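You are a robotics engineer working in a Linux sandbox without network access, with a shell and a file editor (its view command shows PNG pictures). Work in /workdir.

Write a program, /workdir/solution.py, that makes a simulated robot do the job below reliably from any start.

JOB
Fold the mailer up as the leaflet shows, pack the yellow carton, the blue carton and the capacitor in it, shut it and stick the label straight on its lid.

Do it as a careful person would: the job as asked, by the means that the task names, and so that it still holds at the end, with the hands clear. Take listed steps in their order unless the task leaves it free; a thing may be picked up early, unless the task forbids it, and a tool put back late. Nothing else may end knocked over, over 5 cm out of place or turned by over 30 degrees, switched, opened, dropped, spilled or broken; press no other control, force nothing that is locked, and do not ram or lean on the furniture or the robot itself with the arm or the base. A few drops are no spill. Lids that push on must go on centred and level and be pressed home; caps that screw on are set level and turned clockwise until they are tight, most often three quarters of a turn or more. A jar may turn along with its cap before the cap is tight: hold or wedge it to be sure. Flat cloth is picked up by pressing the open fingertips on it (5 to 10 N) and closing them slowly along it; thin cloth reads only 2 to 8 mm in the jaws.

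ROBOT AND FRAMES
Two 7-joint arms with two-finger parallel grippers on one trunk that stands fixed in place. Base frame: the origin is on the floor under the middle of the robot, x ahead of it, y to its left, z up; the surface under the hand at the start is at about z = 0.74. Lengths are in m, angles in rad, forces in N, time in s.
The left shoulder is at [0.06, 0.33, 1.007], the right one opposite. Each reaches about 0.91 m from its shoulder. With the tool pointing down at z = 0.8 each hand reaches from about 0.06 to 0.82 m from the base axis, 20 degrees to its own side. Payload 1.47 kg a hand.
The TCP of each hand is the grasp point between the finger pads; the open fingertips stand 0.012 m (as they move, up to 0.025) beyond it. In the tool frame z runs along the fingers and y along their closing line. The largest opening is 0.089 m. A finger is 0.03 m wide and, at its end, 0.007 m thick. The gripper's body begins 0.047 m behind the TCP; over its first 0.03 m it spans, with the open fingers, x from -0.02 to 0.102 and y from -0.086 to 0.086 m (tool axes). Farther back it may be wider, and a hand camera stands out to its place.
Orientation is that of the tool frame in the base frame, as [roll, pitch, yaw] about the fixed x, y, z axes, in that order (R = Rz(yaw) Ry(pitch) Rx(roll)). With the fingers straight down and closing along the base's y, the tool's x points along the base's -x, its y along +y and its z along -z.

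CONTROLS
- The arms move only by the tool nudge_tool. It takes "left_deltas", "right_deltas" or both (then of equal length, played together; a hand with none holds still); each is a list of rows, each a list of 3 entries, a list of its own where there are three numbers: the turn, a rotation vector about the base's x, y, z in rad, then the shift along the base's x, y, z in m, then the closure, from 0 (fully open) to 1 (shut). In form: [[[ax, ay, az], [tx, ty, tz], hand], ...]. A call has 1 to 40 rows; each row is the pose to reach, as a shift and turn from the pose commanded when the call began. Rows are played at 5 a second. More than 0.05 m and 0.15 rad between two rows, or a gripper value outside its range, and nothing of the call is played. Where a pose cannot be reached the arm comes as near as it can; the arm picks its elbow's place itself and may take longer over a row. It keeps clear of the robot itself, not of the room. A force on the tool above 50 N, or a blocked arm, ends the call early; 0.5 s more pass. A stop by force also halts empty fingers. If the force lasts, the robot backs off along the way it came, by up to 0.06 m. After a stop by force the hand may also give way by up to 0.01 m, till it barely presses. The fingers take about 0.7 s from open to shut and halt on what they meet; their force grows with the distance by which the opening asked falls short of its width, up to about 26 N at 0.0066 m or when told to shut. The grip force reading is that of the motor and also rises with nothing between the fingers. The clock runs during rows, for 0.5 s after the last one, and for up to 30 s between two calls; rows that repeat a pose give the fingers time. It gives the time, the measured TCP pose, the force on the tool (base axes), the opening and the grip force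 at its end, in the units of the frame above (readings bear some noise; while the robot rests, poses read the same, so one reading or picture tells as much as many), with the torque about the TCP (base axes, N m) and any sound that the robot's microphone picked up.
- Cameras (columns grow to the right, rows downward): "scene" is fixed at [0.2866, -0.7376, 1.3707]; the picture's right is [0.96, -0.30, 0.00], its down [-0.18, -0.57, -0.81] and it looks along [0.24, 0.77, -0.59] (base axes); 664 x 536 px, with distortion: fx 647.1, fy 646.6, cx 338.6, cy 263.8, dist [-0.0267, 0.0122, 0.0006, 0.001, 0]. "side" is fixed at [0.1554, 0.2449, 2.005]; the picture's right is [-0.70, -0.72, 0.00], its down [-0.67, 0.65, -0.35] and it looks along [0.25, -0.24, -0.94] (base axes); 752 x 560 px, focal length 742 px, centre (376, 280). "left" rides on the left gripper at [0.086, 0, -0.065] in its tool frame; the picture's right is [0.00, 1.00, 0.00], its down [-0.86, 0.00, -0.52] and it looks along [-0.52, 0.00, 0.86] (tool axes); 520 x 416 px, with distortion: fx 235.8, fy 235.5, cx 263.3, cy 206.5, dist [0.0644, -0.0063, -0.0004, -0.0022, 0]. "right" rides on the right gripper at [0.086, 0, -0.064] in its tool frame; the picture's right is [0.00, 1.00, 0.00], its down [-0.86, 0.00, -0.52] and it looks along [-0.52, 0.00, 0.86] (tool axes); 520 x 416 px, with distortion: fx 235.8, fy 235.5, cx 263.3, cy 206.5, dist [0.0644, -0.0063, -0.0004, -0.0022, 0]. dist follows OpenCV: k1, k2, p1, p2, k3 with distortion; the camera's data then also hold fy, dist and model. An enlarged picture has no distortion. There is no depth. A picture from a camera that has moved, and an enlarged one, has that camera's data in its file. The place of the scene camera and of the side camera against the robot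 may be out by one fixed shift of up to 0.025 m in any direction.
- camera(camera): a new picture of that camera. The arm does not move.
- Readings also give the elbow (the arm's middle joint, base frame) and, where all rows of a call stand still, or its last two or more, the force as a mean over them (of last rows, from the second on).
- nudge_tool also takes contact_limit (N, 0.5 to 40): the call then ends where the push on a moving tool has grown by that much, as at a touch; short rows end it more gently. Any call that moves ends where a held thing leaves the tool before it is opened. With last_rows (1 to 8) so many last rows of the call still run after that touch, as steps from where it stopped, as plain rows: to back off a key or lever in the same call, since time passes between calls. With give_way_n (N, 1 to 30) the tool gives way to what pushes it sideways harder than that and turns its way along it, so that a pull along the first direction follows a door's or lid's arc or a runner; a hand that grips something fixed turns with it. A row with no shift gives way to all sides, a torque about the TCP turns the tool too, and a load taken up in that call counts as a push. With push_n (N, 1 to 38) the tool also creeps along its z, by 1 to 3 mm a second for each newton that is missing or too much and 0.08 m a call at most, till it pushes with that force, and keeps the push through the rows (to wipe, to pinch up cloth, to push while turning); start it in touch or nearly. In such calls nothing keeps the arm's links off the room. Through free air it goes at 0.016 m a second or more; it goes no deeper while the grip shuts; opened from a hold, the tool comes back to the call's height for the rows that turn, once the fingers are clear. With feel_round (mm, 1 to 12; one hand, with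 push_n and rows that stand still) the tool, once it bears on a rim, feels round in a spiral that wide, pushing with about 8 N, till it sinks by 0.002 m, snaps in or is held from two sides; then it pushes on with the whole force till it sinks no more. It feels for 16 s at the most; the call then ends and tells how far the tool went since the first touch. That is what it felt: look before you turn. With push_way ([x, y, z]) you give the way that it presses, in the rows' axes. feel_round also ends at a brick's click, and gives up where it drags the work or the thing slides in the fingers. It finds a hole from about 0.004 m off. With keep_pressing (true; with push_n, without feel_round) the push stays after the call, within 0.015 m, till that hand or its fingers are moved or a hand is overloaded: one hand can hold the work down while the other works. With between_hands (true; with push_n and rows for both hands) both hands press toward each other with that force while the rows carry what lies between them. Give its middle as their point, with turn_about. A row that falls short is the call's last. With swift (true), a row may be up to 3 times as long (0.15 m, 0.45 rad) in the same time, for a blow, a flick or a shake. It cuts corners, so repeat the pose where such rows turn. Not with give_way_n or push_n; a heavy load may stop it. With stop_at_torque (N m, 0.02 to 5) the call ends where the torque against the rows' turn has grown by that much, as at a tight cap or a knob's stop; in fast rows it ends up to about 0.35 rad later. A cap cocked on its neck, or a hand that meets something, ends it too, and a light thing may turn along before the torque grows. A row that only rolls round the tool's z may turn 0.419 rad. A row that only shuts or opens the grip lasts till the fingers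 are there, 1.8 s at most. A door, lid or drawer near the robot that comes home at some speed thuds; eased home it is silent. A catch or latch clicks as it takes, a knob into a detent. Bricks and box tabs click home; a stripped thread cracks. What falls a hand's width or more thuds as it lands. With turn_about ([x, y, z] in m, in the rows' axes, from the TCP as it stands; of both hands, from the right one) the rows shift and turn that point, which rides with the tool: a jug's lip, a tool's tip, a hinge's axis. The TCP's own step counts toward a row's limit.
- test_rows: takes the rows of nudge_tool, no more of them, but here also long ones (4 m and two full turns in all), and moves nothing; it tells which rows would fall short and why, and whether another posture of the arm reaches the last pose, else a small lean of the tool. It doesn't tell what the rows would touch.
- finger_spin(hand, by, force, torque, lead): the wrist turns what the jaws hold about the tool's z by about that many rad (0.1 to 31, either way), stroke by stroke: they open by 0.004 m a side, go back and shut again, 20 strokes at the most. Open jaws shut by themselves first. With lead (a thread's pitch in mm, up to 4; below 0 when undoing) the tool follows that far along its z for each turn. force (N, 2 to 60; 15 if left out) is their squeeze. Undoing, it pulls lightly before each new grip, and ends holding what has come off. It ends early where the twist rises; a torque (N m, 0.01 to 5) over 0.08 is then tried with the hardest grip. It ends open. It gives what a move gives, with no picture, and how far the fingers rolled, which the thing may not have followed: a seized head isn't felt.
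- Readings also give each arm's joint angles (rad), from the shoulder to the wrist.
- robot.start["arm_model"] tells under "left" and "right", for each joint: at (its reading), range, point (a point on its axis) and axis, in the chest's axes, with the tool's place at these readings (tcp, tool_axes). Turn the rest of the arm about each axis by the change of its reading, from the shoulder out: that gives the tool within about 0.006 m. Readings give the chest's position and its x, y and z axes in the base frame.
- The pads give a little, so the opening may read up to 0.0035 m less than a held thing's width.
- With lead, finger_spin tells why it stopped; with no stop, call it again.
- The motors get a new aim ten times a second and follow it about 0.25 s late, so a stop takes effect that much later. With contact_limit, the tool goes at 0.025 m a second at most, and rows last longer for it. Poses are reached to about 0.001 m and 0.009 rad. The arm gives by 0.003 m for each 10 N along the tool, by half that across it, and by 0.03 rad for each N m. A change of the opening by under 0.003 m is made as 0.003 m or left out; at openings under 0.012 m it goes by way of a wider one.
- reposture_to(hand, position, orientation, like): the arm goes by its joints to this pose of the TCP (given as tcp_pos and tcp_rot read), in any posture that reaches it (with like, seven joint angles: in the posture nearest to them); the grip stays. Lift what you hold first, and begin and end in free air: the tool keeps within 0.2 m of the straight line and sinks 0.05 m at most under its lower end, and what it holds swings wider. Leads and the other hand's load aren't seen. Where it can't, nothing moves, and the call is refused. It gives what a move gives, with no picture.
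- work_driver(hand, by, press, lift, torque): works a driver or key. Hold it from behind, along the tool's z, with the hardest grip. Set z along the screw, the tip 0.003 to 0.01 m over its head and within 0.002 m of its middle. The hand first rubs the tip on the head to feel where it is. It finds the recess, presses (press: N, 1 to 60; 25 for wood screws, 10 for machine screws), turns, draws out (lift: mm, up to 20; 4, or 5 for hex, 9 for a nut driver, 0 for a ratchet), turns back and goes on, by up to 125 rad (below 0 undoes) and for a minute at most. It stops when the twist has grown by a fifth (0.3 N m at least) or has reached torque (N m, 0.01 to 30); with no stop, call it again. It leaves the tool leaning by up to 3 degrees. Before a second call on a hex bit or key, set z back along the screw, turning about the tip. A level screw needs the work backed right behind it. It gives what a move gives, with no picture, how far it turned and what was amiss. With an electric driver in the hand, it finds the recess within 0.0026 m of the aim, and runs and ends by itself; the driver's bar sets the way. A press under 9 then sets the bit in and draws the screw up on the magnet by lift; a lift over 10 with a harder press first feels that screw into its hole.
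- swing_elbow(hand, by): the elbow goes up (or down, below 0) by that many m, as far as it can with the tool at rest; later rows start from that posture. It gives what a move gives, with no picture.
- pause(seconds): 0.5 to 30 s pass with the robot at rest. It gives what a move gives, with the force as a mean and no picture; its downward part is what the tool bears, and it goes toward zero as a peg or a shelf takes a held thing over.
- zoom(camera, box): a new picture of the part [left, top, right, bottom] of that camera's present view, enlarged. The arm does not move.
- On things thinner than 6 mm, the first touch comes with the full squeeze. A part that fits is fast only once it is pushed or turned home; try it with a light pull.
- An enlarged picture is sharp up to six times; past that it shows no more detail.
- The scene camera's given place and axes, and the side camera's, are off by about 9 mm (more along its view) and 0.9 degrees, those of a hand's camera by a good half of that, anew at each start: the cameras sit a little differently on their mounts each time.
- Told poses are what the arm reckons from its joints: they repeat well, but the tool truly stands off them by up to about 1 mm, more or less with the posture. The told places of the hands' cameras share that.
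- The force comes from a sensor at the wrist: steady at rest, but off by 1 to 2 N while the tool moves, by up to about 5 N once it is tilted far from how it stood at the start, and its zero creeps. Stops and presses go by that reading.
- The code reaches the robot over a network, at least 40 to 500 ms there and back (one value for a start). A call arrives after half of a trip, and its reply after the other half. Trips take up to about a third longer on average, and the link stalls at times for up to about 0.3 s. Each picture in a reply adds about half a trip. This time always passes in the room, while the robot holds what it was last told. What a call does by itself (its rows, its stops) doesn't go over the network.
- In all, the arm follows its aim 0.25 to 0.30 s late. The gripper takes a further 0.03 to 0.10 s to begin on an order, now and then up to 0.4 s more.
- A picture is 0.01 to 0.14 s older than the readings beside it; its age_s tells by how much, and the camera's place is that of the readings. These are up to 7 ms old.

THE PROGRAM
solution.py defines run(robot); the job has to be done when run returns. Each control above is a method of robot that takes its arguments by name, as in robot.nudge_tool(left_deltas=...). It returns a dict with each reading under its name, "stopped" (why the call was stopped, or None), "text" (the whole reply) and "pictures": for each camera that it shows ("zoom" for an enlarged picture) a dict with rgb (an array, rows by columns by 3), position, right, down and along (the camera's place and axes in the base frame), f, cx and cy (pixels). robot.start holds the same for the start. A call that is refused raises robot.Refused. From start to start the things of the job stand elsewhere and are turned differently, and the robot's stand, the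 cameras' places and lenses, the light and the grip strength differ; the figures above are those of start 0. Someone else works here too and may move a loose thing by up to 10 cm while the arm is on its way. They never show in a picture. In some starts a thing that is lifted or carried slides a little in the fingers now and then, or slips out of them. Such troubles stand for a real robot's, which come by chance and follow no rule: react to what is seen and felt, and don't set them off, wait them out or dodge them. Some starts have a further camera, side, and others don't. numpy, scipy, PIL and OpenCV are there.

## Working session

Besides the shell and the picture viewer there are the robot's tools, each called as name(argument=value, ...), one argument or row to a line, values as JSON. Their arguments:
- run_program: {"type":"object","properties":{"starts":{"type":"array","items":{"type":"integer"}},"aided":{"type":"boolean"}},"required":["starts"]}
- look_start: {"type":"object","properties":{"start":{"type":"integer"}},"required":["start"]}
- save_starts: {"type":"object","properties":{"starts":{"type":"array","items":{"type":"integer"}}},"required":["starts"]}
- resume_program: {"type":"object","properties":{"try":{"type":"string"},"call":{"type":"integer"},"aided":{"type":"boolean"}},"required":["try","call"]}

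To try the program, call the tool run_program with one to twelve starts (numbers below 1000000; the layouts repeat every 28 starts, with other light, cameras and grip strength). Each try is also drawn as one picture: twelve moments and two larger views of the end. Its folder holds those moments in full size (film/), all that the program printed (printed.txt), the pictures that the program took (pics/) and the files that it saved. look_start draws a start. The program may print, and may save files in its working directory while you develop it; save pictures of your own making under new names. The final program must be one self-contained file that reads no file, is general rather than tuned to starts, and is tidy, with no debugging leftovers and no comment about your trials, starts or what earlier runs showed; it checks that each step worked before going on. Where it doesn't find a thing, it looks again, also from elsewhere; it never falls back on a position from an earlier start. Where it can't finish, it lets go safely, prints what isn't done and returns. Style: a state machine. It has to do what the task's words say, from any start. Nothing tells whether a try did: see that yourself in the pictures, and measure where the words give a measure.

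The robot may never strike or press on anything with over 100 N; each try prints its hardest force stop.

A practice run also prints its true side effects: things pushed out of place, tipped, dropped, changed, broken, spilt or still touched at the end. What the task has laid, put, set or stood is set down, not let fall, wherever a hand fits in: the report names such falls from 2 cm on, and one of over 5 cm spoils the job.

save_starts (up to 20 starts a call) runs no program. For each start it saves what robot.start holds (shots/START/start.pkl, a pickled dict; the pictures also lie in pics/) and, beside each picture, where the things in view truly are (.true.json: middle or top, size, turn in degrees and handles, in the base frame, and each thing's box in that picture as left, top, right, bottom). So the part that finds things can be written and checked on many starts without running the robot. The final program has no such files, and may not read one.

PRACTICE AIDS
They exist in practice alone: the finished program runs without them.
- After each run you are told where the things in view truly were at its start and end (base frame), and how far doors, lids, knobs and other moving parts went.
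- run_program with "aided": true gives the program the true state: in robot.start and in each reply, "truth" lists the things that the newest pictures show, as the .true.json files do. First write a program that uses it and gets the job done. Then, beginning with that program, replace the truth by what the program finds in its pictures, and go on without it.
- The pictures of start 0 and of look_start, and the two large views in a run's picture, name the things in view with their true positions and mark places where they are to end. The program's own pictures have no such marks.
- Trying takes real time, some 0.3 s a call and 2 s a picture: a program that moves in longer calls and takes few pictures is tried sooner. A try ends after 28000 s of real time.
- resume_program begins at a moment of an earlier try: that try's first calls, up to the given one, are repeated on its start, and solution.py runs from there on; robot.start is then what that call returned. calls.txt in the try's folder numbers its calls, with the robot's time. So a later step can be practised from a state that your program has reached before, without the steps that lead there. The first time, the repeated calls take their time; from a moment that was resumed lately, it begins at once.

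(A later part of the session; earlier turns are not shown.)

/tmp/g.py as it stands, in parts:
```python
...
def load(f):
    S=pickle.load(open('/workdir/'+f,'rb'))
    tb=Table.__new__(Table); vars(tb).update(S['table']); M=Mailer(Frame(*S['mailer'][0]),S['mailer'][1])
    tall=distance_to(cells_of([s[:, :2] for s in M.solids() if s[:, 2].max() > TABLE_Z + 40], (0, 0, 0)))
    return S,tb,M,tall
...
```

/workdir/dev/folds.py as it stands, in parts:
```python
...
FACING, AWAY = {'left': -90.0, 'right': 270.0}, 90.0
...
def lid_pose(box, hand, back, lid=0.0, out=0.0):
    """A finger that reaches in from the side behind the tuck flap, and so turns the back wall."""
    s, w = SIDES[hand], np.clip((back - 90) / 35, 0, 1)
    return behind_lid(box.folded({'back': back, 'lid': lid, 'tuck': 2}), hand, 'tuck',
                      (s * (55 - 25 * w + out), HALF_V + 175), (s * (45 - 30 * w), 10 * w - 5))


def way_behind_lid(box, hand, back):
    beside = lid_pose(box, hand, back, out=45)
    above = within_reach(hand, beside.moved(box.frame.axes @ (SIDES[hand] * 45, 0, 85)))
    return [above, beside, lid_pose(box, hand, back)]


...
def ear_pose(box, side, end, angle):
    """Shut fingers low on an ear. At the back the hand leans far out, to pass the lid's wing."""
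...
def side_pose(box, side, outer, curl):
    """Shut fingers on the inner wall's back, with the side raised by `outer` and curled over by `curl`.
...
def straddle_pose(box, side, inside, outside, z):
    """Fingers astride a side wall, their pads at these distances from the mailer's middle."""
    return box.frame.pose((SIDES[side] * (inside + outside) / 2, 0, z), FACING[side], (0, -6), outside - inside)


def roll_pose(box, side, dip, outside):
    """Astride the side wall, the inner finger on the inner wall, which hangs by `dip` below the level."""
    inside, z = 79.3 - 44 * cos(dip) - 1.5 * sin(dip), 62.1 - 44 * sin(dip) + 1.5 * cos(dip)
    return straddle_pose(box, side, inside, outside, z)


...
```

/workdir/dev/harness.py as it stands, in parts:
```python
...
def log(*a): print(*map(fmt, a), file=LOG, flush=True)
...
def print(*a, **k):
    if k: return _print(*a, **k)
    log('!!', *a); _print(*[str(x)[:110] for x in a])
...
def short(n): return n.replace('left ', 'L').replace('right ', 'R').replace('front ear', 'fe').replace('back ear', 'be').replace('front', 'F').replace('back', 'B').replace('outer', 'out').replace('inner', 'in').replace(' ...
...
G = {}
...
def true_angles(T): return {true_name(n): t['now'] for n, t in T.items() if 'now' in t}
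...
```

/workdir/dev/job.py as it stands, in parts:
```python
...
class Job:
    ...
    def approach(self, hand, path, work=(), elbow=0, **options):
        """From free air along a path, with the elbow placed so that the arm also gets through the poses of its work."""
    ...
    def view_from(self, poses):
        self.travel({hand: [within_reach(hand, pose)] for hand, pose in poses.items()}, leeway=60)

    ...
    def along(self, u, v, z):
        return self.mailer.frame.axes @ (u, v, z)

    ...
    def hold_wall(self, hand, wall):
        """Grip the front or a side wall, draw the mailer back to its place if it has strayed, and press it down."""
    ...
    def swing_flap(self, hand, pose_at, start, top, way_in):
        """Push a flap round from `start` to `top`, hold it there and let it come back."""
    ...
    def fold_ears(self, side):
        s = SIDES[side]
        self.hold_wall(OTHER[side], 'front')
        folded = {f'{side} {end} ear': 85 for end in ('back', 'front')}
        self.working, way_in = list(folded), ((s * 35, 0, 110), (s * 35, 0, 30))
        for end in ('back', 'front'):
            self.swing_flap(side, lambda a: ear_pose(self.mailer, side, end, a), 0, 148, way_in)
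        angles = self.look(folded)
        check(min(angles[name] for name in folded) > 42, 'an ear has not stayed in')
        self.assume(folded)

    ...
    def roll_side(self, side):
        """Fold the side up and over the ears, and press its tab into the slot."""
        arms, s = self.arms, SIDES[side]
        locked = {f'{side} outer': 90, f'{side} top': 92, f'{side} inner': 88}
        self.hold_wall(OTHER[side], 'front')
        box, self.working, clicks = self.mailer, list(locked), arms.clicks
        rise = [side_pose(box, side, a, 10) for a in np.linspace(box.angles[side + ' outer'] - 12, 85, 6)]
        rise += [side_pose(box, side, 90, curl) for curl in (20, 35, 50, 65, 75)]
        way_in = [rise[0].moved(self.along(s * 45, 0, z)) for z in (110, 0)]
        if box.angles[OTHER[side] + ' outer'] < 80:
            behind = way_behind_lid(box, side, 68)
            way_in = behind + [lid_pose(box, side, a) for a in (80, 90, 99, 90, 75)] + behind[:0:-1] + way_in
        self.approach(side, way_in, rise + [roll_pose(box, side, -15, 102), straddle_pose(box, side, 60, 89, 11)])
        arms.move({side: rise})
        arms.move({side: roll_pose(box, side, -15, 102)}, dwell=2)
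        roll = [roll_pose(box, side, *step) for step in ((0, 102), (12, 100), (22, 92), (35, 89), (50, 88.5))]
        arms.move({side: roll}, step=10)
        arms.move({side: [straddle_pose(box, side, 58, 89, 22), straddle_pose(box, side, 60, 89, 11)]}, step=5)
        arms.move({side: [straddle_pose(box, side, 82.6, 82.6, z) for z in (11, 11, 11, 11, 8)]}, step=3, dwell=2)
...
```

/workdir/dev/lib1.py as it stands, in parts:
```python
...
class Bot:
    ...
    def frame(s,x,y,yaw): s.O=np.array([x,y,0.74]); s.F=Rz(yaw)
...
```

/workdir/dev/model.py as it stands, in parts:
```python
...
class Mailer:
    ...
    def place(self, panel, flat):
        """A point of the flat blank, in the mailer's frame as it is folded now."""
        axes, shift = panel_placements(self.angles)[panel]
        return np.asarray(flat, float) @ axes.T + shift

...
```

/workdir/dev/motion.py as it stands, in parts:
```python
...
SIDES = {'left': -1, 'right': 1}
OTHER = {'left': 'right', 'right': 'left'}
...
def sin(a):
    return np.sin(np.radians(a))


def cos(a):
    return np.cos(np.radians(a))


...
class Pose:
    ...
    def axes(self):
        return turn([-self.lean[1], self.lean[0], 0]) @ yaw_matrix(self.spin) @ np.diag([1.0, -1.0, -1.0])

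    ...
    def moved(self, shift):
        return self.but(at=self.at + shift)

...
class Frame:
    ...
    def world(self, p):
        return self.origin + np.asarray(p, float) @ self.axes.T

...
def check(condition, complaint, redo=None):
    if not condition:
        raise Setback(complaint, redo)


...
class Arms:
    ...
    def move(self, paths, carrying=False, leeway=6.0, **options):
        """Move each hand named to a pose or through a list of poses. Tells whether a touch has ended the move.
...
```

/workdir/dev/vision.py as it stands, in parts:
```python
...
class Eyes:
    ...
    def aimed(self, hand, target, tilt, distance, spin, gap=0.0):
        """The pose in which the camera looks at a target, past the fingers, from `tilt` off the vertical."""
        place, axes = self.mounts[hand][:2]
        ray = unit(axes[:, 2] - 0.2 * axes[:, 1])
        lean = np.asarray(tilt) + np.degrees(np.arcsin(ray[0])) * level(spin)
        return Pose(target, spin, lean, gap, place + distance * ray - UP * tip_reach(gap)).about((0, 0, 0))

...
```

```bash
cd /workdir && cat > /tmp/rise.py <<'E'
import glob,re,sys
for f in sorted(glob.glob('runs/07[38]_*/log.txt')+glob.glob('runs/081_*/log.txt')+glob.glob('runs/071_*/log.txt')):
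    L=open(f,errors='replace').read().split('\n'); A={}; out=[]
    state=None;n=0
    for l in L:
        if l.startswith('=='): state=l.split(' call')[0][3:]; n=0
        if '|' in l:
            pre=dict(A)
            for k,v in re.findall(r'(\w+)=(-?\d+)',l.split('|')[1]): A[k]=int(v)
            if state in('left lock','right lock') and ' roll_side ' in l:
                s='L' if state[0]=='l' else 'R'
                if A.get(s+'top',0)>30 and pre.get(s+'top',0)<30:
                    out.append('%s pre(be%s fe%s B%s F%s) out%s top%s in%s'%(s,pre.get(s+'be'),pre.get(s+'fe'),pre.get('B'),pre.get('F'),A.get(s+'out'),A.get(s+'top'),A.get(s+'in')))
    print(f.split('/')[1],' ; '.join(out))
E
python3 /tmp/rise.py
```

```text
071_start1 L pre(be84 fe89 B85 F88) out90 top62 in11 ; R pre(be82 fe87 B90 F90) out90 top48 in11
071_start10 L pre(be83 fe87 B85 F88) out90 top58 in11 ; R pre(be79 fe86 B88 F90) out90 top61 in12
071_start11 L pre(be84 fe85 B85 F87) out90 top60 in11 ; R pre(be82 fe85 B90 F90) out90 top48 in10
071_start13 
071_start14 L pre(be84 fe86 B85 F88) out90 top59 in11 ; R pre(be80 fe92 B88 F90) out90 top60 in11
071_start15 L pre(be82 fe86 B86 F87) out90 top59 in11 ; R pre(be80 fe89 B88 F90) out90 top60 in11
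071_start18 L pre(be81 fe85 B87 F88) out90 top57 in11 ; R pre(be83 fe85 B90 F90) out90 top59 in13
071_start21 L pre(be81 fe87 B88 F87) out90 top58 in11 ; R pre(be82 fe87 B90 F90) out90 top59 in11
071_start5 L pre(be84 fe84 B84 F87) out90 top58 in11 ; R pre(be83 fe82 B88 F89) out90 top58 in11
071_start6 L pre(be84 fe86 B86 F87) out90 top59 in11 ; R pre(be82 fe86 B88 F90) out90 top47 in10
071_start8 L pre(be82 fe86 B87 F88) out90 top60 in11 ; R pre(be84 fe87 B91 F90) out90 top50 in11
071_start9 
073_start28 L pre(be79 fe87 B85 F88) out90 top58 in12 ; R pre(be81 fe87 B88 F88) out90 top60 in11
073_start41 L pre(be83 fe87 B86 F88) out90 top60 in11 ; R pre(be79 fe87 B88 F88) out90 top59 in11
073_start44 L pre(be82 fe88 B85 F88) out90 top59 in11 ; R pre(be82 fe86 B88 F88) out90 top61 in11
073_start45 L pre(be82 fe89 B87 F88) out90 top60 in11 ; R pre(be82 fe88 B89 F88) out90 top62 in11
073_start47 L pre(be84 fe87 B86 F88) out90 top60 in10 ; R pre(be82 fe90 B88 F88) out90 top60 in11
073_start48 L pre(be82 fe86 B85 F87) out90 top59 in11 ; R pre(be81 fe86 B88 F89) out90 top60 in11
073_start50 L pre(be84 fe87 B85 F88) out90 top60 in11 ; R pre(be79 fe88 B88 F88) out90 top58 in12
073_start51 L pre(be80 fe89 B86 F88) out90 top59 in11 ; R pre(be82 fe86 B88 F88) out90 top60 in11
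073_start52 L pre(be81 fe86 B85 F88) out90 top59 in11 ; R pre(be82 fe86 B88 F88) out90 top60 in11
073_start53 L pre(be85 fe86 B85 F87) out90 top60 in11 ; R pre(be79 fe88 B88 F87) out90 top59 in11
073_start54 L pre(be83 fe85 B85 F87) out90 top59 in11 ; R pre(be82 fe86 B88 F87) out90 top60 in11
073_start55 L pre(be81 fe87 B85 F88) out90 top59 in11 ; R pre(be81 fe87 B88 F88) out90 top60 in11
078_start57 L pre(be85 fe88 B85 F87) out90 top61 in11 ; R pre(be80 fe87 B88 F88) out90 top60 in11
078_start60 L pre(be82 fe89 B85 F87) out90 top58 in11 ; R pre(be81 fe87 B88 F87) out90 top60 in11
078_start62 L pre(be81 fe88 B86 F87) out90 top59 in11 ; R pre(be82 fe87 B88 F87) out90 top60 in11
078_start64 L pre(be81 fe86 B86 F87) out90 top60 in11 ; R pre(be84 fe85 B88 F87) out90 top60 in11
078_start65 L pre(be83 fe85 B85 F88) out90 top58 in11 ; R pre(be84 fe88 B88 F88) out90 top60 in11
078_start66 L pre(be83 fe85 B84 F88) out90 top61 in11 ; R pre(be82 fe84 B88 F88) out90 top60 in11
078_start67 L pre(be85 fe88 B86 F88) out90 top60 in11 ; R pre(be80 fe88 B88 F88) out90 top62 in11
078_start68 L pre(be83 fe87 B86 F87) out90 top59 in11 ; R pre(be80 fe86 B88 F87) out90 top60 in11
078_start70 L pre(be82 fe86 B85 F88) out90 top59 in11 ; R pre(be80 fe83 B88 F88) out90 top58 in12
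078_start71 L pre(be83 fe85 B85 F87) out90 top58 in11 ; R pre(be82 fe88 B88 F87) out90 top61 in11
078_start74 L pre(be84 fe88 B86 F88) out90 top60 in11 ; R pre(be81 fe87 B88 F88) out90 top60 in11
078_start77 L pre(be82 fe86 B86 F88) out90 top59 in11 ; R pre(be83 fe87 B88 F88) out90 top60 in11
081_start100 L pre(be82 fe87 B85 F87) out90 top59 in11 ; R pre(be82 fe88 B88 F87) out90 top59 in11
081_start101 L pre(be84 fe86 B86 F88) out90 top59 in11 ; R pre(be82 fe88 B88 F88) out90 top60 in11
081_start103 L pre(be83 fe86 B85 F87) out90 top59 in11 ; R pre(be81 fe88 B88 F87) out90 top60 in11
081_start104 L pre(be83 fe86 B86 F88) out90 top59 in11 ; R pre(be80 fe88 B88 F88) out90 top60 in11
081_start106 L pre(be83 fe89 B86 F88) out90 top59 in11 ; R pre(be81 fe87 B88 F88) out90 top60 in11
081_start85 L pre(be85 fe85 B85 F88) out90 top58 in11 ; R pre(be79 fe86 B88 F88) out90 top59 in11
081_start86 L pre(be82 fe87 B86 F87) out90 top59 in11 ; R pre(be82 fe86 B88 F87) out90 top59 in11
081_start87 L pre(be85 fe87 B84 F88) out90 top59 in11 ; R pre(be82 fe86 B88 F88) out90 top60 in11
081_start88 L pre(be79 fe85 B85 F88) out69 top74 in19
081_start89 L pre(be83 fe88 B85 F88) out90 top59 in11 ; R pre(be81 fe88 B88 F88) out90 top60 in11
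081_start91 L pre(be81 fe87 B85 F88) out90 top59 in11 ; R pre(be83 fe87 B88 F88) out90 top61 in11
081_start95 L pre(be83 fe88 B86 F87) out90 top59 in12 ; R pre(be80 fe88 B88 F87) out90 top62 in11
```

```bash
cd /workdir && cat dev/build.py && cat > /tmp/p.py <<'E'
def roll_side(self, side):
    arms, s = self.arms, SIDES[side]
    self.hold_wall(OTHER[side], 'front')
    box = self.mailer
    rise = [side_pose(box, side, a, 10) for a in np.linspace(box.angles[side + ' outer'] - 12, 85, 6)]
    rise += [side_pose(box, side, 90, curl) for curl in (20, 35, 50, 65, 75)]
    way_in = [rise[0].moved(self.along(s * 45, 0, z)) for z in (110, 0)]
    if box.angles[OTHER[side] + ' outer'] < 80:
        behind = way_behind_lid(box, side, 68)
        way_in = behind + [lid_pose(box, side, a) for a in (80, 90, 99, 90, 75)] + behind[:0:-1] + way_in
    self.approach(side, way_in, rise + [roll_pose(box, side, -15, 102), straddle_pose(box, side, 60, 89, 11)])
    for p in rise:
        arms.move({side: p})
    raise Halt
Job.roll_side = roll_side
E
python3 dev/build.py resume=runs/081_start88/state_left_lock_164.pkl patch=/tmp/p.py && ls runs/081_start88/pics | tail -5; ls runs/081_start88/film
```

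```text
#!/usr/bin/env python3
"""build.py [final] [stop=STATE] [fails=N] [resume=path/state_NAME_CALL.pkl] -> solution.py"""
import sys,os,base64,zlib
os.chdir('/workdir'); o=dict(a.split('=',1) if '=' in a else (a,1) for a in sys.argv[1:])
s=''.join(open('dev/%s.py'%f).read() for f in ('motion','model','vision','plan','folds','job'))
if 'final' not in o:
    first,blob='survey','None'
    if 'resume' in o:
        first=o.get('first') or ' '.join(os.path.basename(o['resume'])[:-4].split('_')[1:-1])
        blob='__import__("zlib").decompress(__import__("base64").b64decode(%r))'%base64.b64encode(zlib.compress(open(o['resume'],'rb').read())).decode()
    s+=open('dev/harness.py').read()+'\nSTOP=%r; MAXFAIL=%d; FIRST=%r\nRESUME=%s\n'%(o.get('stop'),int(o.get('fails',0)),first,blob)
    if 'patch' in o: s+=open(o['patch']).read()
open('solution.py','w').write(s); compile(s,'solution.py','exec'); print(len(s.split('\n')),'lines')
2210 lines
319_zoom.png
320_zoom.json
320_zoom.png
328_zoom.json
328_zoom.png
00_0s.png
01_26s.png
02_51s.png
03_85s.png
04_118s.png
05_154s.png
06_203s.png
07_256s.png
08_322s.png
09_428s.png
10_527s.png
11_646s.png
```

resume_program(
  try="runs/081_start88",
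  call=164,
  aided=true,
)

```text
start 88: the program ran to its end; ended at 414 s after 14 calls; force stops 0; side effects: sp box front is still touched; sp box left inner is still touched; picture: runs/082_start88/film.png
truly, at the start (base frame, m): mailer middle [0.482, -0.072, 0.741], turned -84.0 degrees; yellow carton middle [0.628, 0.151, 0.749], turned -52.0 degrees; mailer inside top [0.486, -0.072, 0.743], turned -84.0 degrees; blue carton middle [0.532, 0.151, 0.748], turned -159.0 degrees; capacitor middle [0.59, 0.232, 0.749], turned 19.0 degrees; label middle [0.542, -0.372, 0.816], turned -115.0 degrees; mailer right front ear middle [0.413, -0.185, 0.741], turned to -0.0 degrees (shut 90.0, open 0.0); mailer right outer wall middle [0.493, -0.187, 0.741], turned to -0.0 degrees (shut 90.0, open 0.0); mailer right wall top middle [0.497, -0.22, 0.741], turned to -0.0 degrees (shut 90.0, open 0.0); mailer right inner wall middle [0.5, -0.252, 0.741], turned to -0.0 degrees (shut 90.0, open 0.0); mailer front wall middle [0.401, -0.081, 0.741], turned to 0.0 degrees (shut 90.0, open 0.0); mailer left inner wall middle [0.463, 0.107, 0.741], turned to -0.0 degrees (shut 90.0, open 0.0); mailer left wall top middle [0.467, 0.075, 0.741], turned to -0.0 degrees (shut 90.0, open 0.0); mailer right back ear middle [0.571, -0.169, 0.741], turned to 0.0 degrees (shut 90.0, open 0.0); mailer left outer wall middle [0.47, 0.043, 0.741], turned to -0.0 degrees (shut 90.0, open 0.0); mailer left front ear middle [0.392, 0.024, 0.741], turned to -0.0 degrees (shut 90.0, open 0.0)
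truly, at the end (base frame, m): mailer middle [0.489, 0.011, 0.741], turned -93.0 degrees; yellow carton middle [0.676, 0.217, 0.749], turned -52.0 degrees; mailer inside top [0.493, 0.011, 0.743], turned -93.0 degrees; blue carton middle [0.577, 0.313, 0.748], turned -158.0 degrees; capacitor middle [0.59, 0.232, 0.749], turned 19.0 degrees; label middle [0.542, -0.372, 0.816], turned -115.0 degrees; mailer left inner wall middle [0.492, 0.064, 0.814], turned to 15.0 degrees (shut 90.0, open 0.0); mailer right front ear middle [0.455, -0.071, 0.771], turned to 85.9 degrees (shut 90.0, open 0.0); mailer front wall middle [0.436, 0.014, 0.771], turned to 87.5 degrees (shut 90.0, open 0.0); mailer left wall top middle [0.493, 0.094, 0.803], turned to 55.0 degrees (shut 90.0, open 0.0); mailer left outer wall middle [0.494, 0.097, 0.771], turned to 90.4 degrees (shut 90.0, open 0.0); mailer lid middle [0.557, 0.008, 0.849], turned to 1.2 degrees (shut 90.0, open 0.0); mailer left lid wing middle [0.562, 0.104, 0.849], turned to 0.0 degrees (shut 90.0, open 0.0); mailer left front ear middle [0.463, 0.095, 0.771], turned to 89.9 degrees (shut 90.0, open 0.0); mailer left back ear middle [0.527, 0.092, 0.773], turned to 90.0 degrees (shut 90.0, open 0.0); mailer right back ear middle [0.519, -0.076, 0.773], turned to 82.4 degrees (shut 90.0, open 0.0)
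truly, parts that move: mailer right front ear turns from 90 (shut) to 0 (open) degrees: -0 at the start, -5.8 to 148.6 on the way, 85.9 at the end; mailer right outer wall turns from 90 (shut) to 0 (open) degrees: -0 at the start, -0 to 6.6 on the way, 0.8 at the end; mailer right wall top turns from 90 (shut) to 0 (open) degrees: -0 at the start, -0.9 to 0.7 on the way, 0.6 at the end; mailer right inner wall turns from 90 (shut) to 0 (open) degrees: -0 at the start, -0.1 to 1 on the way, 0.4 at the end; mailer front wall turns from 90 (shut) to 0 (open) degrees: 0 at the start, 0 to 138.9 on the way, 87.5 at the end; mailer left inner wall turns from 90 (shut) to 0 (open) degrees: -0 at the start, -0 to 16.5 on the way, 15 at the end; mailer left wall top turns from 90 (shut) to 0 (open) degrees: -0 at the start, -0.2 to 55 on the way, 55 at the end; mailer right back ear turns from 90 (shut) to 0 (open) degrees: 0 at the start, -20.5 to 142 on the way, 82.4 at the end
```

```bash
cd /workdir && sed 's/ J\[[^]]*\]//g; s/ r \[.*g[0-9.]* |/ |/' runs/082_start88/log.txt | cut -c1-200
```

```text
== left lock call 164 t388 real0 J [115,-41,-70,116,-31,67,-97] [39,13,-2,137,45,20,88]
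  . 167 t399 roll_side l [-240.6,0.2,43.8] [0.1,0.5,0] g0.0 | Rfe=86 F=87 Rbe=82 B=85 M [1.9,1.3,-0] 
  . 168 t400 roll_side l [-202,3.5,46.2] [-10.4,1.1,4.3] g0.0 | Lout=22 M [4.8,2.6,-1] 
  . 169 t401 roll_side l [-187.1,3.6,69] [-6.1,2.3,3.9] g0.0 | Lin=10 Ltop=10 Lout=25 M [4.8,2.6,-1] 
  . 170 t402 roll_side l [-165.9,1.7,86.2] [-2.8,2.1,2.9] g0.0 | Lin=14 Ltop=16 Lout=33 M [4.9,1.5,-0] 
  . 171 t404 roll_side l [-142.6,0.1,97.2] [-0.1,0.5,-0.1] g0.0 | Lin=6 Ltop=9 Lout=54 Lfe=85 Lbe=81 M [3.9,1.4,-0] 
  . 172 t405 roll_side l [-119.7,0.6,106.3] [-0.7,0.5,-0.3] g0.0 | Ltop=11 Lout=65 Lbe=84 M [3.9,1.4,-0] 
  . 173 t406 roll_side l [-94.2,0.7,111.1] [-0.6,0.6,-0.2] g0.0 | Lin=9 Lout=78 Lfe=88 Lbe=86 M [3.9,1.4,-0] 
  . 174 t407 roll_side l [-75.5,0.5,110.4] [-0.7,0.5,-0.2] g0.0 | Lout=88 Lbe=89 M [3.9,1.4,-0] 
  . 175 t409 roll_side l [-65.2,0.4,106.9] [-1.3,1.3,0.2] g0.0 | Lin=13 Ltop=16 Lout=90 Lfe=90 M [3.9,1.4,-0] 
  . 176 t410 roll_side l [-54.1,0.6,99.9] [-0.7,0.5,1.1] g0.0 | Lin=16 Ltop=28 M [3.9,1.4,-0] 
  . 177 t412 roll_side l [-44.9,0.6,89.6] [-0.5,1.2,1.2] g0.0 | Ltop=44 M [3.9,1.4,-0] 
  . 178 t414 roll_side l [-40.9,1.1,81.4] [-0.1,0.7,1.6] g0.0 | Ltop=55 M [3.9,1.4,-0] 
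== end call 178 t414 real43
```

```bash
cd /workdir && for f in runs/078_*/log.txt runs/081_*/log.txt; do echo -n "$(echo $f | cut -d/ -f2) "; awk '/== left side/,/== left lock/' $f | grep -a ' look' | tail -1 | grep -ao 'Lout=[-0-9/]*' | tr '\n' ' '; awk '/== left lock/,/== right side/' $f | grep -a 'roll_side' | head -1 | grep -ao 'Lout=[-0-9/]*\|M \[.*\]' | tr '\n' ' ';  awk '/== left lock/,/== right side/' $f | grep -a 'roll_side' | sed -n 2p | grep -ao 'M \[.*\]' | tr '\n' ' '; echo -n ' || '; awk '/== right side/,/== right lock/' $f | grep -a ' look' | tail -1 | grep -ao 'Rout=[-0-9/]*' | tr '\n' ' '; awk '/== right lock/,/== yellow/' $f | grep -a 'roll_side' | head -1 | grep -ao 'Rout=[-0-9/]*\|M \[.*\]' | tr '\n' ' ';  awk '/== right lock/,/== yellow/' $f | grep -a 'roll_side' | sed -n 2p | grep -ao 'M \[.*\]' | tr '\n' ' '; echo; done
```

```text
078_start57 Lout=32/11  || Rout=30/10 
078_start60 Lout=33/10 M [-0,1.6,-0.3] M [1.9,2.7,-0.3]  || Rout=30/10 
078_start62 Lout=32/10 M [-0.3,2.3,0.2] M [0.7,2.2,0.2]  || Rout=30/10 M [2,-0.2,-0.1] M [2,-0.2,-0.1] 
078_start64 Lout=31/10  || Rout=30/10 M [1.6,-2.3,0.1] M [0.6,-2.2,0.1] 
078_start65 Lout=32/10 M [2.7,0.4,0.3]  || Rout=30/10 
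078_start66 Lout=31/10  || Rout=30/9 
078_start67 Lout=31/10  || Rout=30/10 M [-0.1,2.1,0.4] M [-1.1,2.1,0.4] 
078_start68 Lout=33/10 M [-0.7,2.1,0.5] M [-0.7,2.1,0.5]  || Rout=30/10 
078_start70 Lout=31/10 M [0,1.6,0.6] M [0,1.6,0.6]  || Rout=29/10 
078_start71 Lout=31/9 M [2.2,1.7,-0.3] M [2.2,1.7,-0.3]  || Rout=30/10 M [2.3,-0.5,-0.2] M [2.3,-0.5,-0.2] 
078_start74 Lout=32/11  || Rout=30/10 
078_start77 Lout=30/10 M [0.2,2.6,0.5] M [0.1,1.6,0.5]  || Rout=30/10 M [2.2,0.1,-0.2] 
081_start100 Lout=31/10 M [-1.3,1.8,-0.1] M [-1.3,1.8,-0.1]  || Rout=30/10 
081_start101 Lout=31/10  || Rout=30/11 
081_start103 Lout=31/10  || Rout=30/10 M [2.8,1.4,-0.1] M [1.8,1.5,-0.1] 
081_start104 Lout=31/10 M [-1.4,2,0.2] M [-1.4,2,0.2]  || Rout=29/10 
081_start106 Lout=32/10  || Rout=29/10 M [0.4,1.6,0.2] M [0.4,1.6,0.2] 
081_start85 Lout=32/11  || Rout=29/9 M [-1.3,1.5,0.4] M [-1.3,1.5,0.4] 
081_start86 Lout=31/10 M [0,2,0.1] M [0,2,0.1]  || Rout=30/11 
081_start87 Lout=32/11  || Rout=29/10 
081_start88 Lout=33/10 M [2.9,1.4,-0] M [3.9,2.4,-0]  || 
081_start89 Lout=31/10 M [-1.1,1.9,0.9] M [-1.1,1.9,0.9]  || Rout=30/10 M [0.6,1.6,0.8] M [0.6,1.6,0.8] 
081_start91 Lout=30/10  || Rout=30/10 M [2.1,-0.7,-0.5] M [2.1,-0.7,-0.5] 
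081_start95 Lout=32/10 M [-2,2.2,0.9] M [-2,2.2,0.9]  || Rout=30/11 M [1.5,2,-0.2] M [1.5,2,-0.2] 
```

```bash
cd /workdir && cat > /tmp/p.py <<'E'
def truths(self, tag):
    for cam in ('left', 'right', 'scene'):
        self.robot.camera(camera=cam)
        log(tag, cam, len(G['r'].fresh), {short(k): round(v) for k, v in true_angles(G['r'].fresh).items()})
def roll_side(self, side):
    truths(self, 'start')
    arms, s = self.arms, SIDES[side]
    box = self.mailer
    # stand back so that the left camera sees the wall from the front
    self.view_from({'left': self.eyes.aimed('left', box.frame.world((-150, 0, 30)), self.place.axes[:2, :2] @ (0, -35), 300, FACING['left'] + self.place.yaw)})
    truths(self, 'front')
    raise Halt
Job.roll_side = roll_side
E
python3 dev/build.py resume=runs/081_start88/state_left_lock_164.pkl patch=/tmp/p.py
```

```text
2208 lines
```

resume_program(
  try="runs/081_start88",
  call=164,
  aided=true,
)

```text
start 88: the program ran to its end; ended at 392 s after 7 calls; force stops 0; side effects: sp box front is still touched; picture: runs/083_start88/film.png
truly, at the start (base frame, m): mailer middle [0.482, -0.072, 0.741], turned -84.0 degrees; yellow carton middle [0.628, 0.151, 0.749], turned -52.0 degrees; mailer inside top [0.486, -0.072, 0.743], turned -84.0 degrees; blue carton middle [0.532, 0.151, 0.748], turned -159.0 degrees; capacitor middle [0.59, 0.232, 0.749], turned 19.0 degrees; label middle [0.542, -0.372, 0.816], turned -115.0 degrees; mailer right front ear middle [0.413, -0.185, 0.741], turned to -0.0 degrees (shut 90.0, open 0.0); mailer right outer wall middle [0.493, -0.187, 0.741], turned to -0.0 degrees (shut 90.0, open 0.0); mailer right wall top middle [0.497, -0.22, 0.741], turned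 to -0.0 degrees (shut 90.0, open 0.0); mailer right inner wall middle [0.5, -0.252, 0.741], turned to -0.0 degrees (shut 90.0, open 0.0); mailer front wall middle [0.401, -0.081, 0.741], turned to 0.0 degrees (shut 90.0, open 0.0); mailer left inner wall middle [0.463, 0.107, 0.741], turned to -0.0 degrees (shut 90.0, open 0.0); mailer left wall top middle [0.467, 0.075, 0.741], turned to -0.0 degrees (shut 90.0, open 0.0); mailer right back ear middle [0.571, -0.169, 0.741], turned to 0.0 degrees (shut 90.0, open 0.0); mailer left outer wall middle [0.47, 0.043, 0.741], turned to -0.0 degrees (shut 90.0, open 0.0); mailer left front ear middle [0.392, 0.024, 0.741], turned to -0.0 degrees (shut 90.0, open 0.0)
truly, at the end (base frame, m): mailer middle [0.489, 0.013, 0.742], turned -93.0 degrees; yellow carton middle [0.676, 0.217, 0.749], turned -52.0 degrees; mailer inside top [0.493, 0.013, 0.743], turned -93.0 degrees; blue carton middle [0.577, 0.313, 0.748], turned -158.0 degrees; capacitor middle [0.59, 0.232, 0.749], turned 19.0 degrees; label middle [0.542, -0.372, 0.816], turned -115.0 degrees; mailer right front ear middle [0.455, -0.069, 0.771], turned to 85.9 degrees (shut 90.0, open 0.0); mailer front wall middle [0.436, 0.016, 0.771], turned to 87.3 degrees (shut 90.0, open 0.0); mailer right outer wall middle [0.483, -0.102, 0.742], turned to 0.9 degrees (shut 90.0, open 0.0); mailer right back ear middle [0.523, -0.074, 0.775], turned to 82.4 degrees (shut 90.0, open 0.0); mailer right wall top middle [0.482, -0.135, 0.742], turned to 0.6 degrees (shut 90.0, open 0.0); mailer back wall middle [0.549, 0.01, 0.77], turned to 73.5 degrees (shut 90.0, open 0.0); mailer left front ear middle [0.463, 0.099, 0.771], turned to 85.2 degrees (shut 90.0, open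 0.0); mailer right inner wall middle [0.48, -0.167, 0.744], turned to 0.4 degrees (shut 90.0, open 0.0); mailer right lid wing middle [0.566, -0.087, 0.846], turned to -0.2 degrees (shut 90.0, open 0.0); mailer lid middle [0.571, 0.009, 0.846], turned to 0.5 degrees (shut 90.0, open 0.0)
truly, parts that move: mailer right front ear turns from 90 (shut) to 0 (open) degrees: -0 at the start, -0 to 85.9 on the way, 85.9 at the end; mailer right outer wall turns from 90 (shut) to 0 (open) degrees: -0 at the start, -0 to 0.9 on the way, 0.9 at the end; mailer right wall top turns from 90 (shut) to 0 (open) degrees: -0 at the start, -0 to 0.6 on the way, 0.6 at the end; mailer right inner wall turns from 90 (shut) to 0 (open) degrees: -0 at the start, -0 to 0.4 on the way, 0.4 at the end; mailer front wall turns from 90 (shut) to 0 (open) degrees: 0 at the start, 0 to 87.3 on the way, 87.3 at the end; mailer left inner wall turns from 90 (shut) to 0 (open) degrees: -0 at the start, -0 to -0 on the way, -0 at the end; mailer left wall top turns from 90 (shut) to 0 (open) degrees: -0 at the start, -0 to -0 on the way, -0 at the end; mailer right back ear turns from 90 (shut) to 0 (open) degrees: 0 at the start, 0 to 82.4 on the way, 82.4 at the end
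```

```bash
cd /workdir && cut -c1-260 runs/083_start88/log.txt | sed 's/ J\[[^]]*\]//g'; ls runs/083_start88/pics
```

```text
== left lock call 164 t388 real0 J [115,-41,-70,116,-31,67,-97] [39,13,-2,137,45,20,88]
start left 16 {'Rfe': 86, 'F': 87, 'Rout': 1, 'Rbe': 82, 'Rtop': 1, 'B': 74, 'Lfe': 85, 'Rin': 0, 'Rw': 0, 'lid': 0}
start right 16 {'Rfe': 86, 'F': 87, 'Rout': 1, 'Rbe': 82, 'Rtop': 1, 'B': 74, 'Lfe': 85, 'Rin': 0, 'Rw': 0, 'lid': 0}
start scene 16 {'Rfe': 86, 'F': 87, 'Rout': 1, 'Rbe': 82, 'Rtop': 1, 'B': 74, 'Lfe': 85, 'Rin': 0, 'Rw': 0, 'lid': 0}
  . 168 t392 view_from l [-146.8,-64.6,211.2] [0.1,0.8,0.4] g0.0 r [45,-50.9,31.1] [0.8,-0.1,11.1] g3.1 | Rfe=86 F=87 Rbe=82 B=74 Lfe=85 M [1.9,1.3,-0] 
front left 16 {'Rfe': 86, 'F': 87, 'Rout': 1, 'Rbe': 82, 'Rtop': 1, 'B': 74, 'Lfe': 85, 'Rin': 0, 'Rw': 0, 'lid': 0}
front right 16 {'Rfe': 86, 'F': 87, 'Rout': 1, 'Rbe': 82, 'Rtop': 1, 'B': 74, 'Lfe': 85, 'Rin': 0, 'Rw': 0, 'lid': 0}
front scene 16 {'Rfe': 86, 'F': 87, 'Rout': 1, 'Rbe': 82, 'Rtop': 1, 'B': 74, 'Lfe': 85, 'Rin': 0, 'Rw': 0, 'lid': 0}
== end call 171 t392 real9
202_zoom.json
202_zoom.png
203_left.json
203_left.png
204_right.json
204_right.png
205_scene.json
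205_scene.png
207_left.json
207_left.png
208_right.json
208_right.png
209_scene.json
209_scene.png
```

```bash
cd /workdir && cat dev/offline.py; cat runs/083_start88/pics/207_left.json | tr -d '\n ' | cut -c1-600; echo; grep -n "def \|^class " dev/vision.py
```

```text
import sys,pickle,time
sys.path.insert(0,'/workdir')
import os; os.chdir('/tmp')
exec(''.join(open('/workdir/dev/%s.py'%f).read() for f in ('motion','model','vision','plan','folds','job')))
def views_of(raws):
    out=[]
    for shot,jpg,hand,poses,err in raws:
        shot=dict(shot); shot['rgb']=cv2.imdecode(jpg,1)
        out.append(View(shot,hand,{h:Pose(**p) for h,p in poses.items()},err))
    return out
if __name__=='__main__':
    D=pickle.load(open('/workdir/runs/057_start0/d0233_mailer.pkl','rb'))
    V=views_of(D['views']); t=time.time()
    m,fit=fit_mailer(V,Mailer(Frame(*D['frame']),D['angles']),30.,D['creases'])
    print(frame_values(m.frame),D['T']['mailer']['centre'],D['T']['mailer']['yaw'],fit.support,m.angles['lid'],time.time()-t)
    S=pickle.load(open('/workdir/runs/057_start0/state_capacitor_215.pkl','rb'))
    tb=Table.__new__(Table); vars(tb).update(S['table']); M=Mailer(Frame(*S['mailer'][0]),S['mailer'][1])
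    tall=distance_to(cells_of([s[:, :2] for s in M.solids() if s[:, 2].max() > TABLE_Z + 40], (0, 0, 0)))
    it=Item(Frame(*S['items']['capacitor'][0]),S['items']['capacitor'][1])
    c,p,ok=tb.grasp('left',it,[],tall,True); print(c,M.frame.local(p.at),p.spin-M.frame.yaw,p.lean,ok)
    t=time.time(); W=tb.carry_way('left',p,M.frame.pose((-175,-15,30),-90),tall); print(time.time()-t)
    for w in W: print(M.frame.local(w.at).round(),round(w.spin-M.frame.yaw),lookup(tall,spread(np.r_[w.at[:2],w.spin],hand_outline(10,30))).min().round())
{"position":[0.3244,0.1645,1.0153],"right":[0.002,1.0,0.0013],"down":[0.6924,-0.0022,0.7214],"along":[0.7214,-0.0006,-0.6924],"f":235.8,"cx":263.3,"cy":206.5,"fy":235.5,"dist":[0.0644,-0.0063,-0.0004,-0.0022,0],"model":"radial","age_s":0.032}

10:def hand_solids(pose, own):
21:def paint(polygons, shape):
29:def sample(image, points, outside=0.0):
34:def disc(radius):
38:def ramp(value, low, high):
42:class View:
45:    def __init__(self, shot, hand, poses, error):
62:    def correct(self, error):
69:    def to_camera(self, points, error=None):
73:    def project(self, points, error=None):
77:    def tint(self, thing):
91:    def ground(self, image, height):
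99:def mosaic(views, images, height):
105:def best_match(score, kernel_at, yaws, allowed=True):
117:def stamp(outlines, yaw, radius):
124:def contrast_kernel(outlines, yaw, radius, ring_weight):
130:class Fit:
137:    def __init__(self, thing, views, image_of, start, slack):
149:    def overlap(self, values):
155:    def roam(self):
166:    def scan(self, steps=(1.0, 0.5)):
175:    def rim(self, view, tint, solids, search):
201:    def refine(self, searches=(12, 8, 5, 4, 4)):
227:def frame_values(frame):
231:def fit_mailer(views, mailer, slack, creases=()):
235:    def shape(values):
239:    def image_of(values):
250:def fit_item(views, name, item, slack):
251:    def shape(values):
254:    def image_of(values):
257:    def fit_from(askew, steps=(1.0, 0.5, 0.25)):
266:def fit_laid_label(view, place, raised):
271:    def image_of(values):
279:def calibrate(views, mailer):
281:    def image_of(values):
293:def find_blank(views):
300:def find_item(views, name, allowed):
308:def find_label(views):
312:    def kernel(yaw):
322:def find_table_edge(views, nearest_thing):
337:def find_clutter(views, things):
351:class Eyes:
354:    def __init__(self, robot, arms):
364:    def aimed(self, hand, target, tilt, distance, spin, gap=0.0):
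371:    def shoot(self, hand, solids=None, margin=30.0):
```

View /workdir/runs/083_start88/pics/207_left.png

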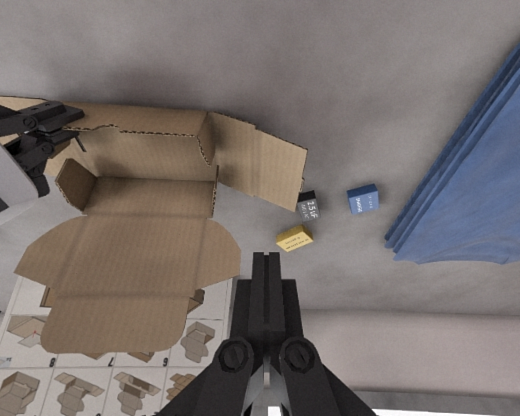

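```bash
cd /workdir && cat > /tmp/t.py <<'E'
import json,numpy as np,cv2
J=json.load(open('/workdir/runs/083_start88/pics/207_left.json'))
K=np.array([[J['f'],0,J['cx']],[0,J['fy'],J['cy']],[0,0,1]])
a=np.radians(-93); R=np.array([[np.cos(a),-np.sin(a),0],[np.sin(a),np.cos(a),0],[0,0,1]]); O=np.array([489,13,740.])
for px,v in (((306.5,148),-46),((295,211),46),((254,125),-53),((212,112),None)):
    n=cv2.undistortPoints(np.array([[px]],float),K,np.array(J['dist']))[0,0]
    d=(np.array(J['right'])*n[0]+np.array(J['down'])*n[1]+J['along'])@R; p=(1000*np.array(J['position'])-O)@R
    if v is None: continue
    q=p+d*(v-p[1])/d[1]; print(q.round(),np.degrees(np.arctan2(q[2]-1.5,-q[0]-85.8)).round(), np.hypot(q[2]-1.5,-q[0]-85.8).round())
    # nearest point on the arc
    L=123 if abs(v)==46 else 59
    best=min((np.linalg.norm(np.cross(np.array([-85.8-L*np.cos(t),v,1.5+L*np.sin(t)])-p,d/np.linalg.norm(d))),np.degrees(t)) for t in np.radians(np.arange(0,60,.5))); print('  arc',best)
E
python3 /tmp/t.py; sed -n 227,250p dev/vision.py
```

```text
[-192.  -46.   72.] 34.0 127.0
  arc (np.float64(3.8608304179118345), np.float64(32.5))
[-194.   46.   72.] 33.0 129.0
  arc (np.float64(5.92528560558254), np.float64(32.0))
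[-139.  -53.   44.] 38.0 68.0
  arc (np.float64(6.2101648189776295), np.float64(32.5))
def frame_values(frame):
    return [frame.origin[0], frame.origin[1], frame.yaw]


def fit_mailer(views, mailer, slack, creases=()):
    """The mailer as the views show it. `slack` is for its place and turn; `creases` gives one for each fold."""
    creases = dict(creases)

    def shape(values):
        angles = {**mailer.angles, **dict(zip(creases, values[3:]))}
        return Mailer(Frame(*values[:3]), {**angles, 'lid': min(angles['lid'], 91.0)})

    def image_of(values):
        solids = shape(values).solids()
        cuts = np.cumsum([len(s) for s in solids[:-1]])
        return [np.split(view.project(np.vstack(solids)), cuts) for view in views]

    fit = Fit('mailer', views, image_of, frame_values(mailer.frame) + [mailer.angles[name] for name in creases],
              [slack, slack, slack / 2, *creases.values()])
    (fit.roam() if slack > 20 else fit.scan()).refine()
    return shape(fit.values), fit


def fit_item(views, name, item, slack):
```

```bash
cd /workdir && python3 - <<'E'
p='dev/job.py'; s=open(p).read()
s=s.replace("""        for end in ('back', 'front'):
            self.swing_flap(side, lambda a: ear_pose(self.mailer, side, end, a), 0, 148, way_in)
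""","""        for end, top in (('back', 155), ('front', 148)):
            self.swing_flap(side, lambda a: ear_pose(self.mailer, side, end, a), 0, top, way_in)
""")
s=s.replace("""        box, self.working, clicks = self.mailer, list(locked), arms.clicks
        rise = [side_pose(box, side, a, 10) for a in np.linspace(box.angles[side + ' outer'] - 12, 85, 6)]
""","""        box, self.working, clicks = self.mailer, list(locked), arms.clicks
        outer, curl = box.angles[side + ' outer'], box.angles[side + ' top'] + box.angles[side + ' inner']
        check(outer > 45 or curl < 90, 'the side has folded back on itself')
        check(outer > 20, 'the side lies too low to get under', redo=side + ' side')
        rise = [side_pose(box, side, a, 10) for a in np.linspace(max(outer - 24, 9), 85, 7)]
""")
open(p,'w').write(s)
E
sed 's/ J\[[^]]*\]//g' runs/081_start100/log.txt | grep -a -B3 -A3 '^!!\|passed its limit' | cut -c1-250 | head -40; echo; sed 's/ J\[[^]]*\]//g' runs/081_start101/log.txt | grep -a -B2 -A2 'passed its limit' | cut -c1-250
```

```text
  . 31 t60 view_from l [-136,-13.5,251.2] [0.2,0,0] g0.0 r [134.4,-10.8,253.9] [-0.1,-0.1,0.1] g0.0 | M [-7.3,9.1,-5] 
  look 33 lr sup 0.98 err [-1,0.3,-0.2] moved [-7.5,10.1,-5.2]
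  . 34 t65 drag l [-182.6,20.3,5.5] [0.4,0.1,0.1] g0.0 r [181.2,-20.1,6] [-0.1,0.2,0.2] g0.0 | 
  * 35 t68 drag l [-177.6,3.1,3.5] [-5.7,0,28.5] g0.0 r [185.5,-14.2,4] [-2.7,-2.3,5.7] g0.0 | M [5.2,-1.9,2.2] stopped in row 11 (left hand): the force on the tool passed its limit at 50 N (the readings are from after the stop)
  . 36 t69 drag l [-177.9,7.2,38.1] [0.1,-0.1,-0.2] g0.0 r [187.1,-17.3,37.6] [0.1,0.1,-0.1] g0.0 | M [5.2,-1.9,2.2] 
  . 37 t71 drag l [-178.5,6.6,152.8] [0.1,-0.1,-0.1] g0.0 r [186.7,-16.1,153.3] [-0.1,0.1,-0.1] g0.0 | M [5.2,-1.9,2.2] 
  . 38 t74 view_from l [-133.2,-19.5,250.6] [-0.1,-0.1,0.2] g0.0 r [136.9,-4.6,253.9] [0.2,0.1,0.1] g0.0 | M [1.2,2.9,-0.4] 
--
  . 225 t551 fetch l [-332.5,-46.4,38.9] [-0.3,-0,0] g51.9 | 
  . 226 t554 fetch l [-332.1,-46.7,7.3] [-0.4,0.2,0] g51.9 | 
  . 227 t555 fetch l [-332.6,-46.5,7.5] [-0.3,0.1,-0.1] g28.8 | 
!! yellow: the yellow carton is not between the fingers
  . 228 t557 back_out l [-325.1,-49.8,52.5] [-0.1,0.1,-0.4] g28.8 | 
  . 229 t559 rise l [-325.5,-49.3,240.6] [-0.5,0.1,-0.3] g28.8 | 
  . 230 t561 rest l [-217.2,-116.3,261] [-0.1,-0.1,-0.1] g0.0 | 
--
  . 452 t1094 view_from l [57.3,-21.8,198] [-0.3,0.6,0.1] g0.0 r [240.7,-73.8,260.3] [-0.6,1.2,-0.7] g0.0 | 
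  laid 453 sup 1.00 [-2.4,-1.7,-0,32.2] true [-1.5,-1.9,0.4]
  . 454 t1098 rest l [-217.4,-109.2,259.5] [-0.3,0.6,0.1] g0.0 r [240.3,-73.9,260.3] [-0.5,1,-0.6] g0.0 | 
!! The mailer is folded, packed, shut and labelled.
== end call 454 t1098 real1920

  . 70 t134 rise l [-267.8,51.2,240.5] [-0.5,-0,-0.2] g64.0 | 
  . 71 t139 drag l [-181.6,19.4,5.5] [-0.2,-0.2,-0.1] g0.0 r [182.2,-20.3,5.7] [-0,0.2,-0.6] g0.0 | 
  * 72 t142 drag l [-194.2,6.9,4.3] [-0.2,0.1,0.8] g0.0 r [168.1,4.3,2.8] [0,-0.1,0.8] g0.0 | M [-11.2,5.8,5.1] stopped in row 12 (right hand): the force on the tool passed its limit at 50 N (the readings are from after the stop)
  . 73 t144 drag l [-198.2,0.2,37.3] [-0.3,-0.3,-0.4] g0.0 r [168.2,5.4,37.8] [-0.1,0.3,-0.4] g0.0 | M [-11.2,5.8,5.1] 
  . 74 t146 drag l [-197.3,0.7,153.2] [-0.5,0.3,0.3] g0.0 r [169.1,6.1,153.2] [0.2,0.2,-0.8] g0.0 | M [-11.2,5.8,5.1] 
```

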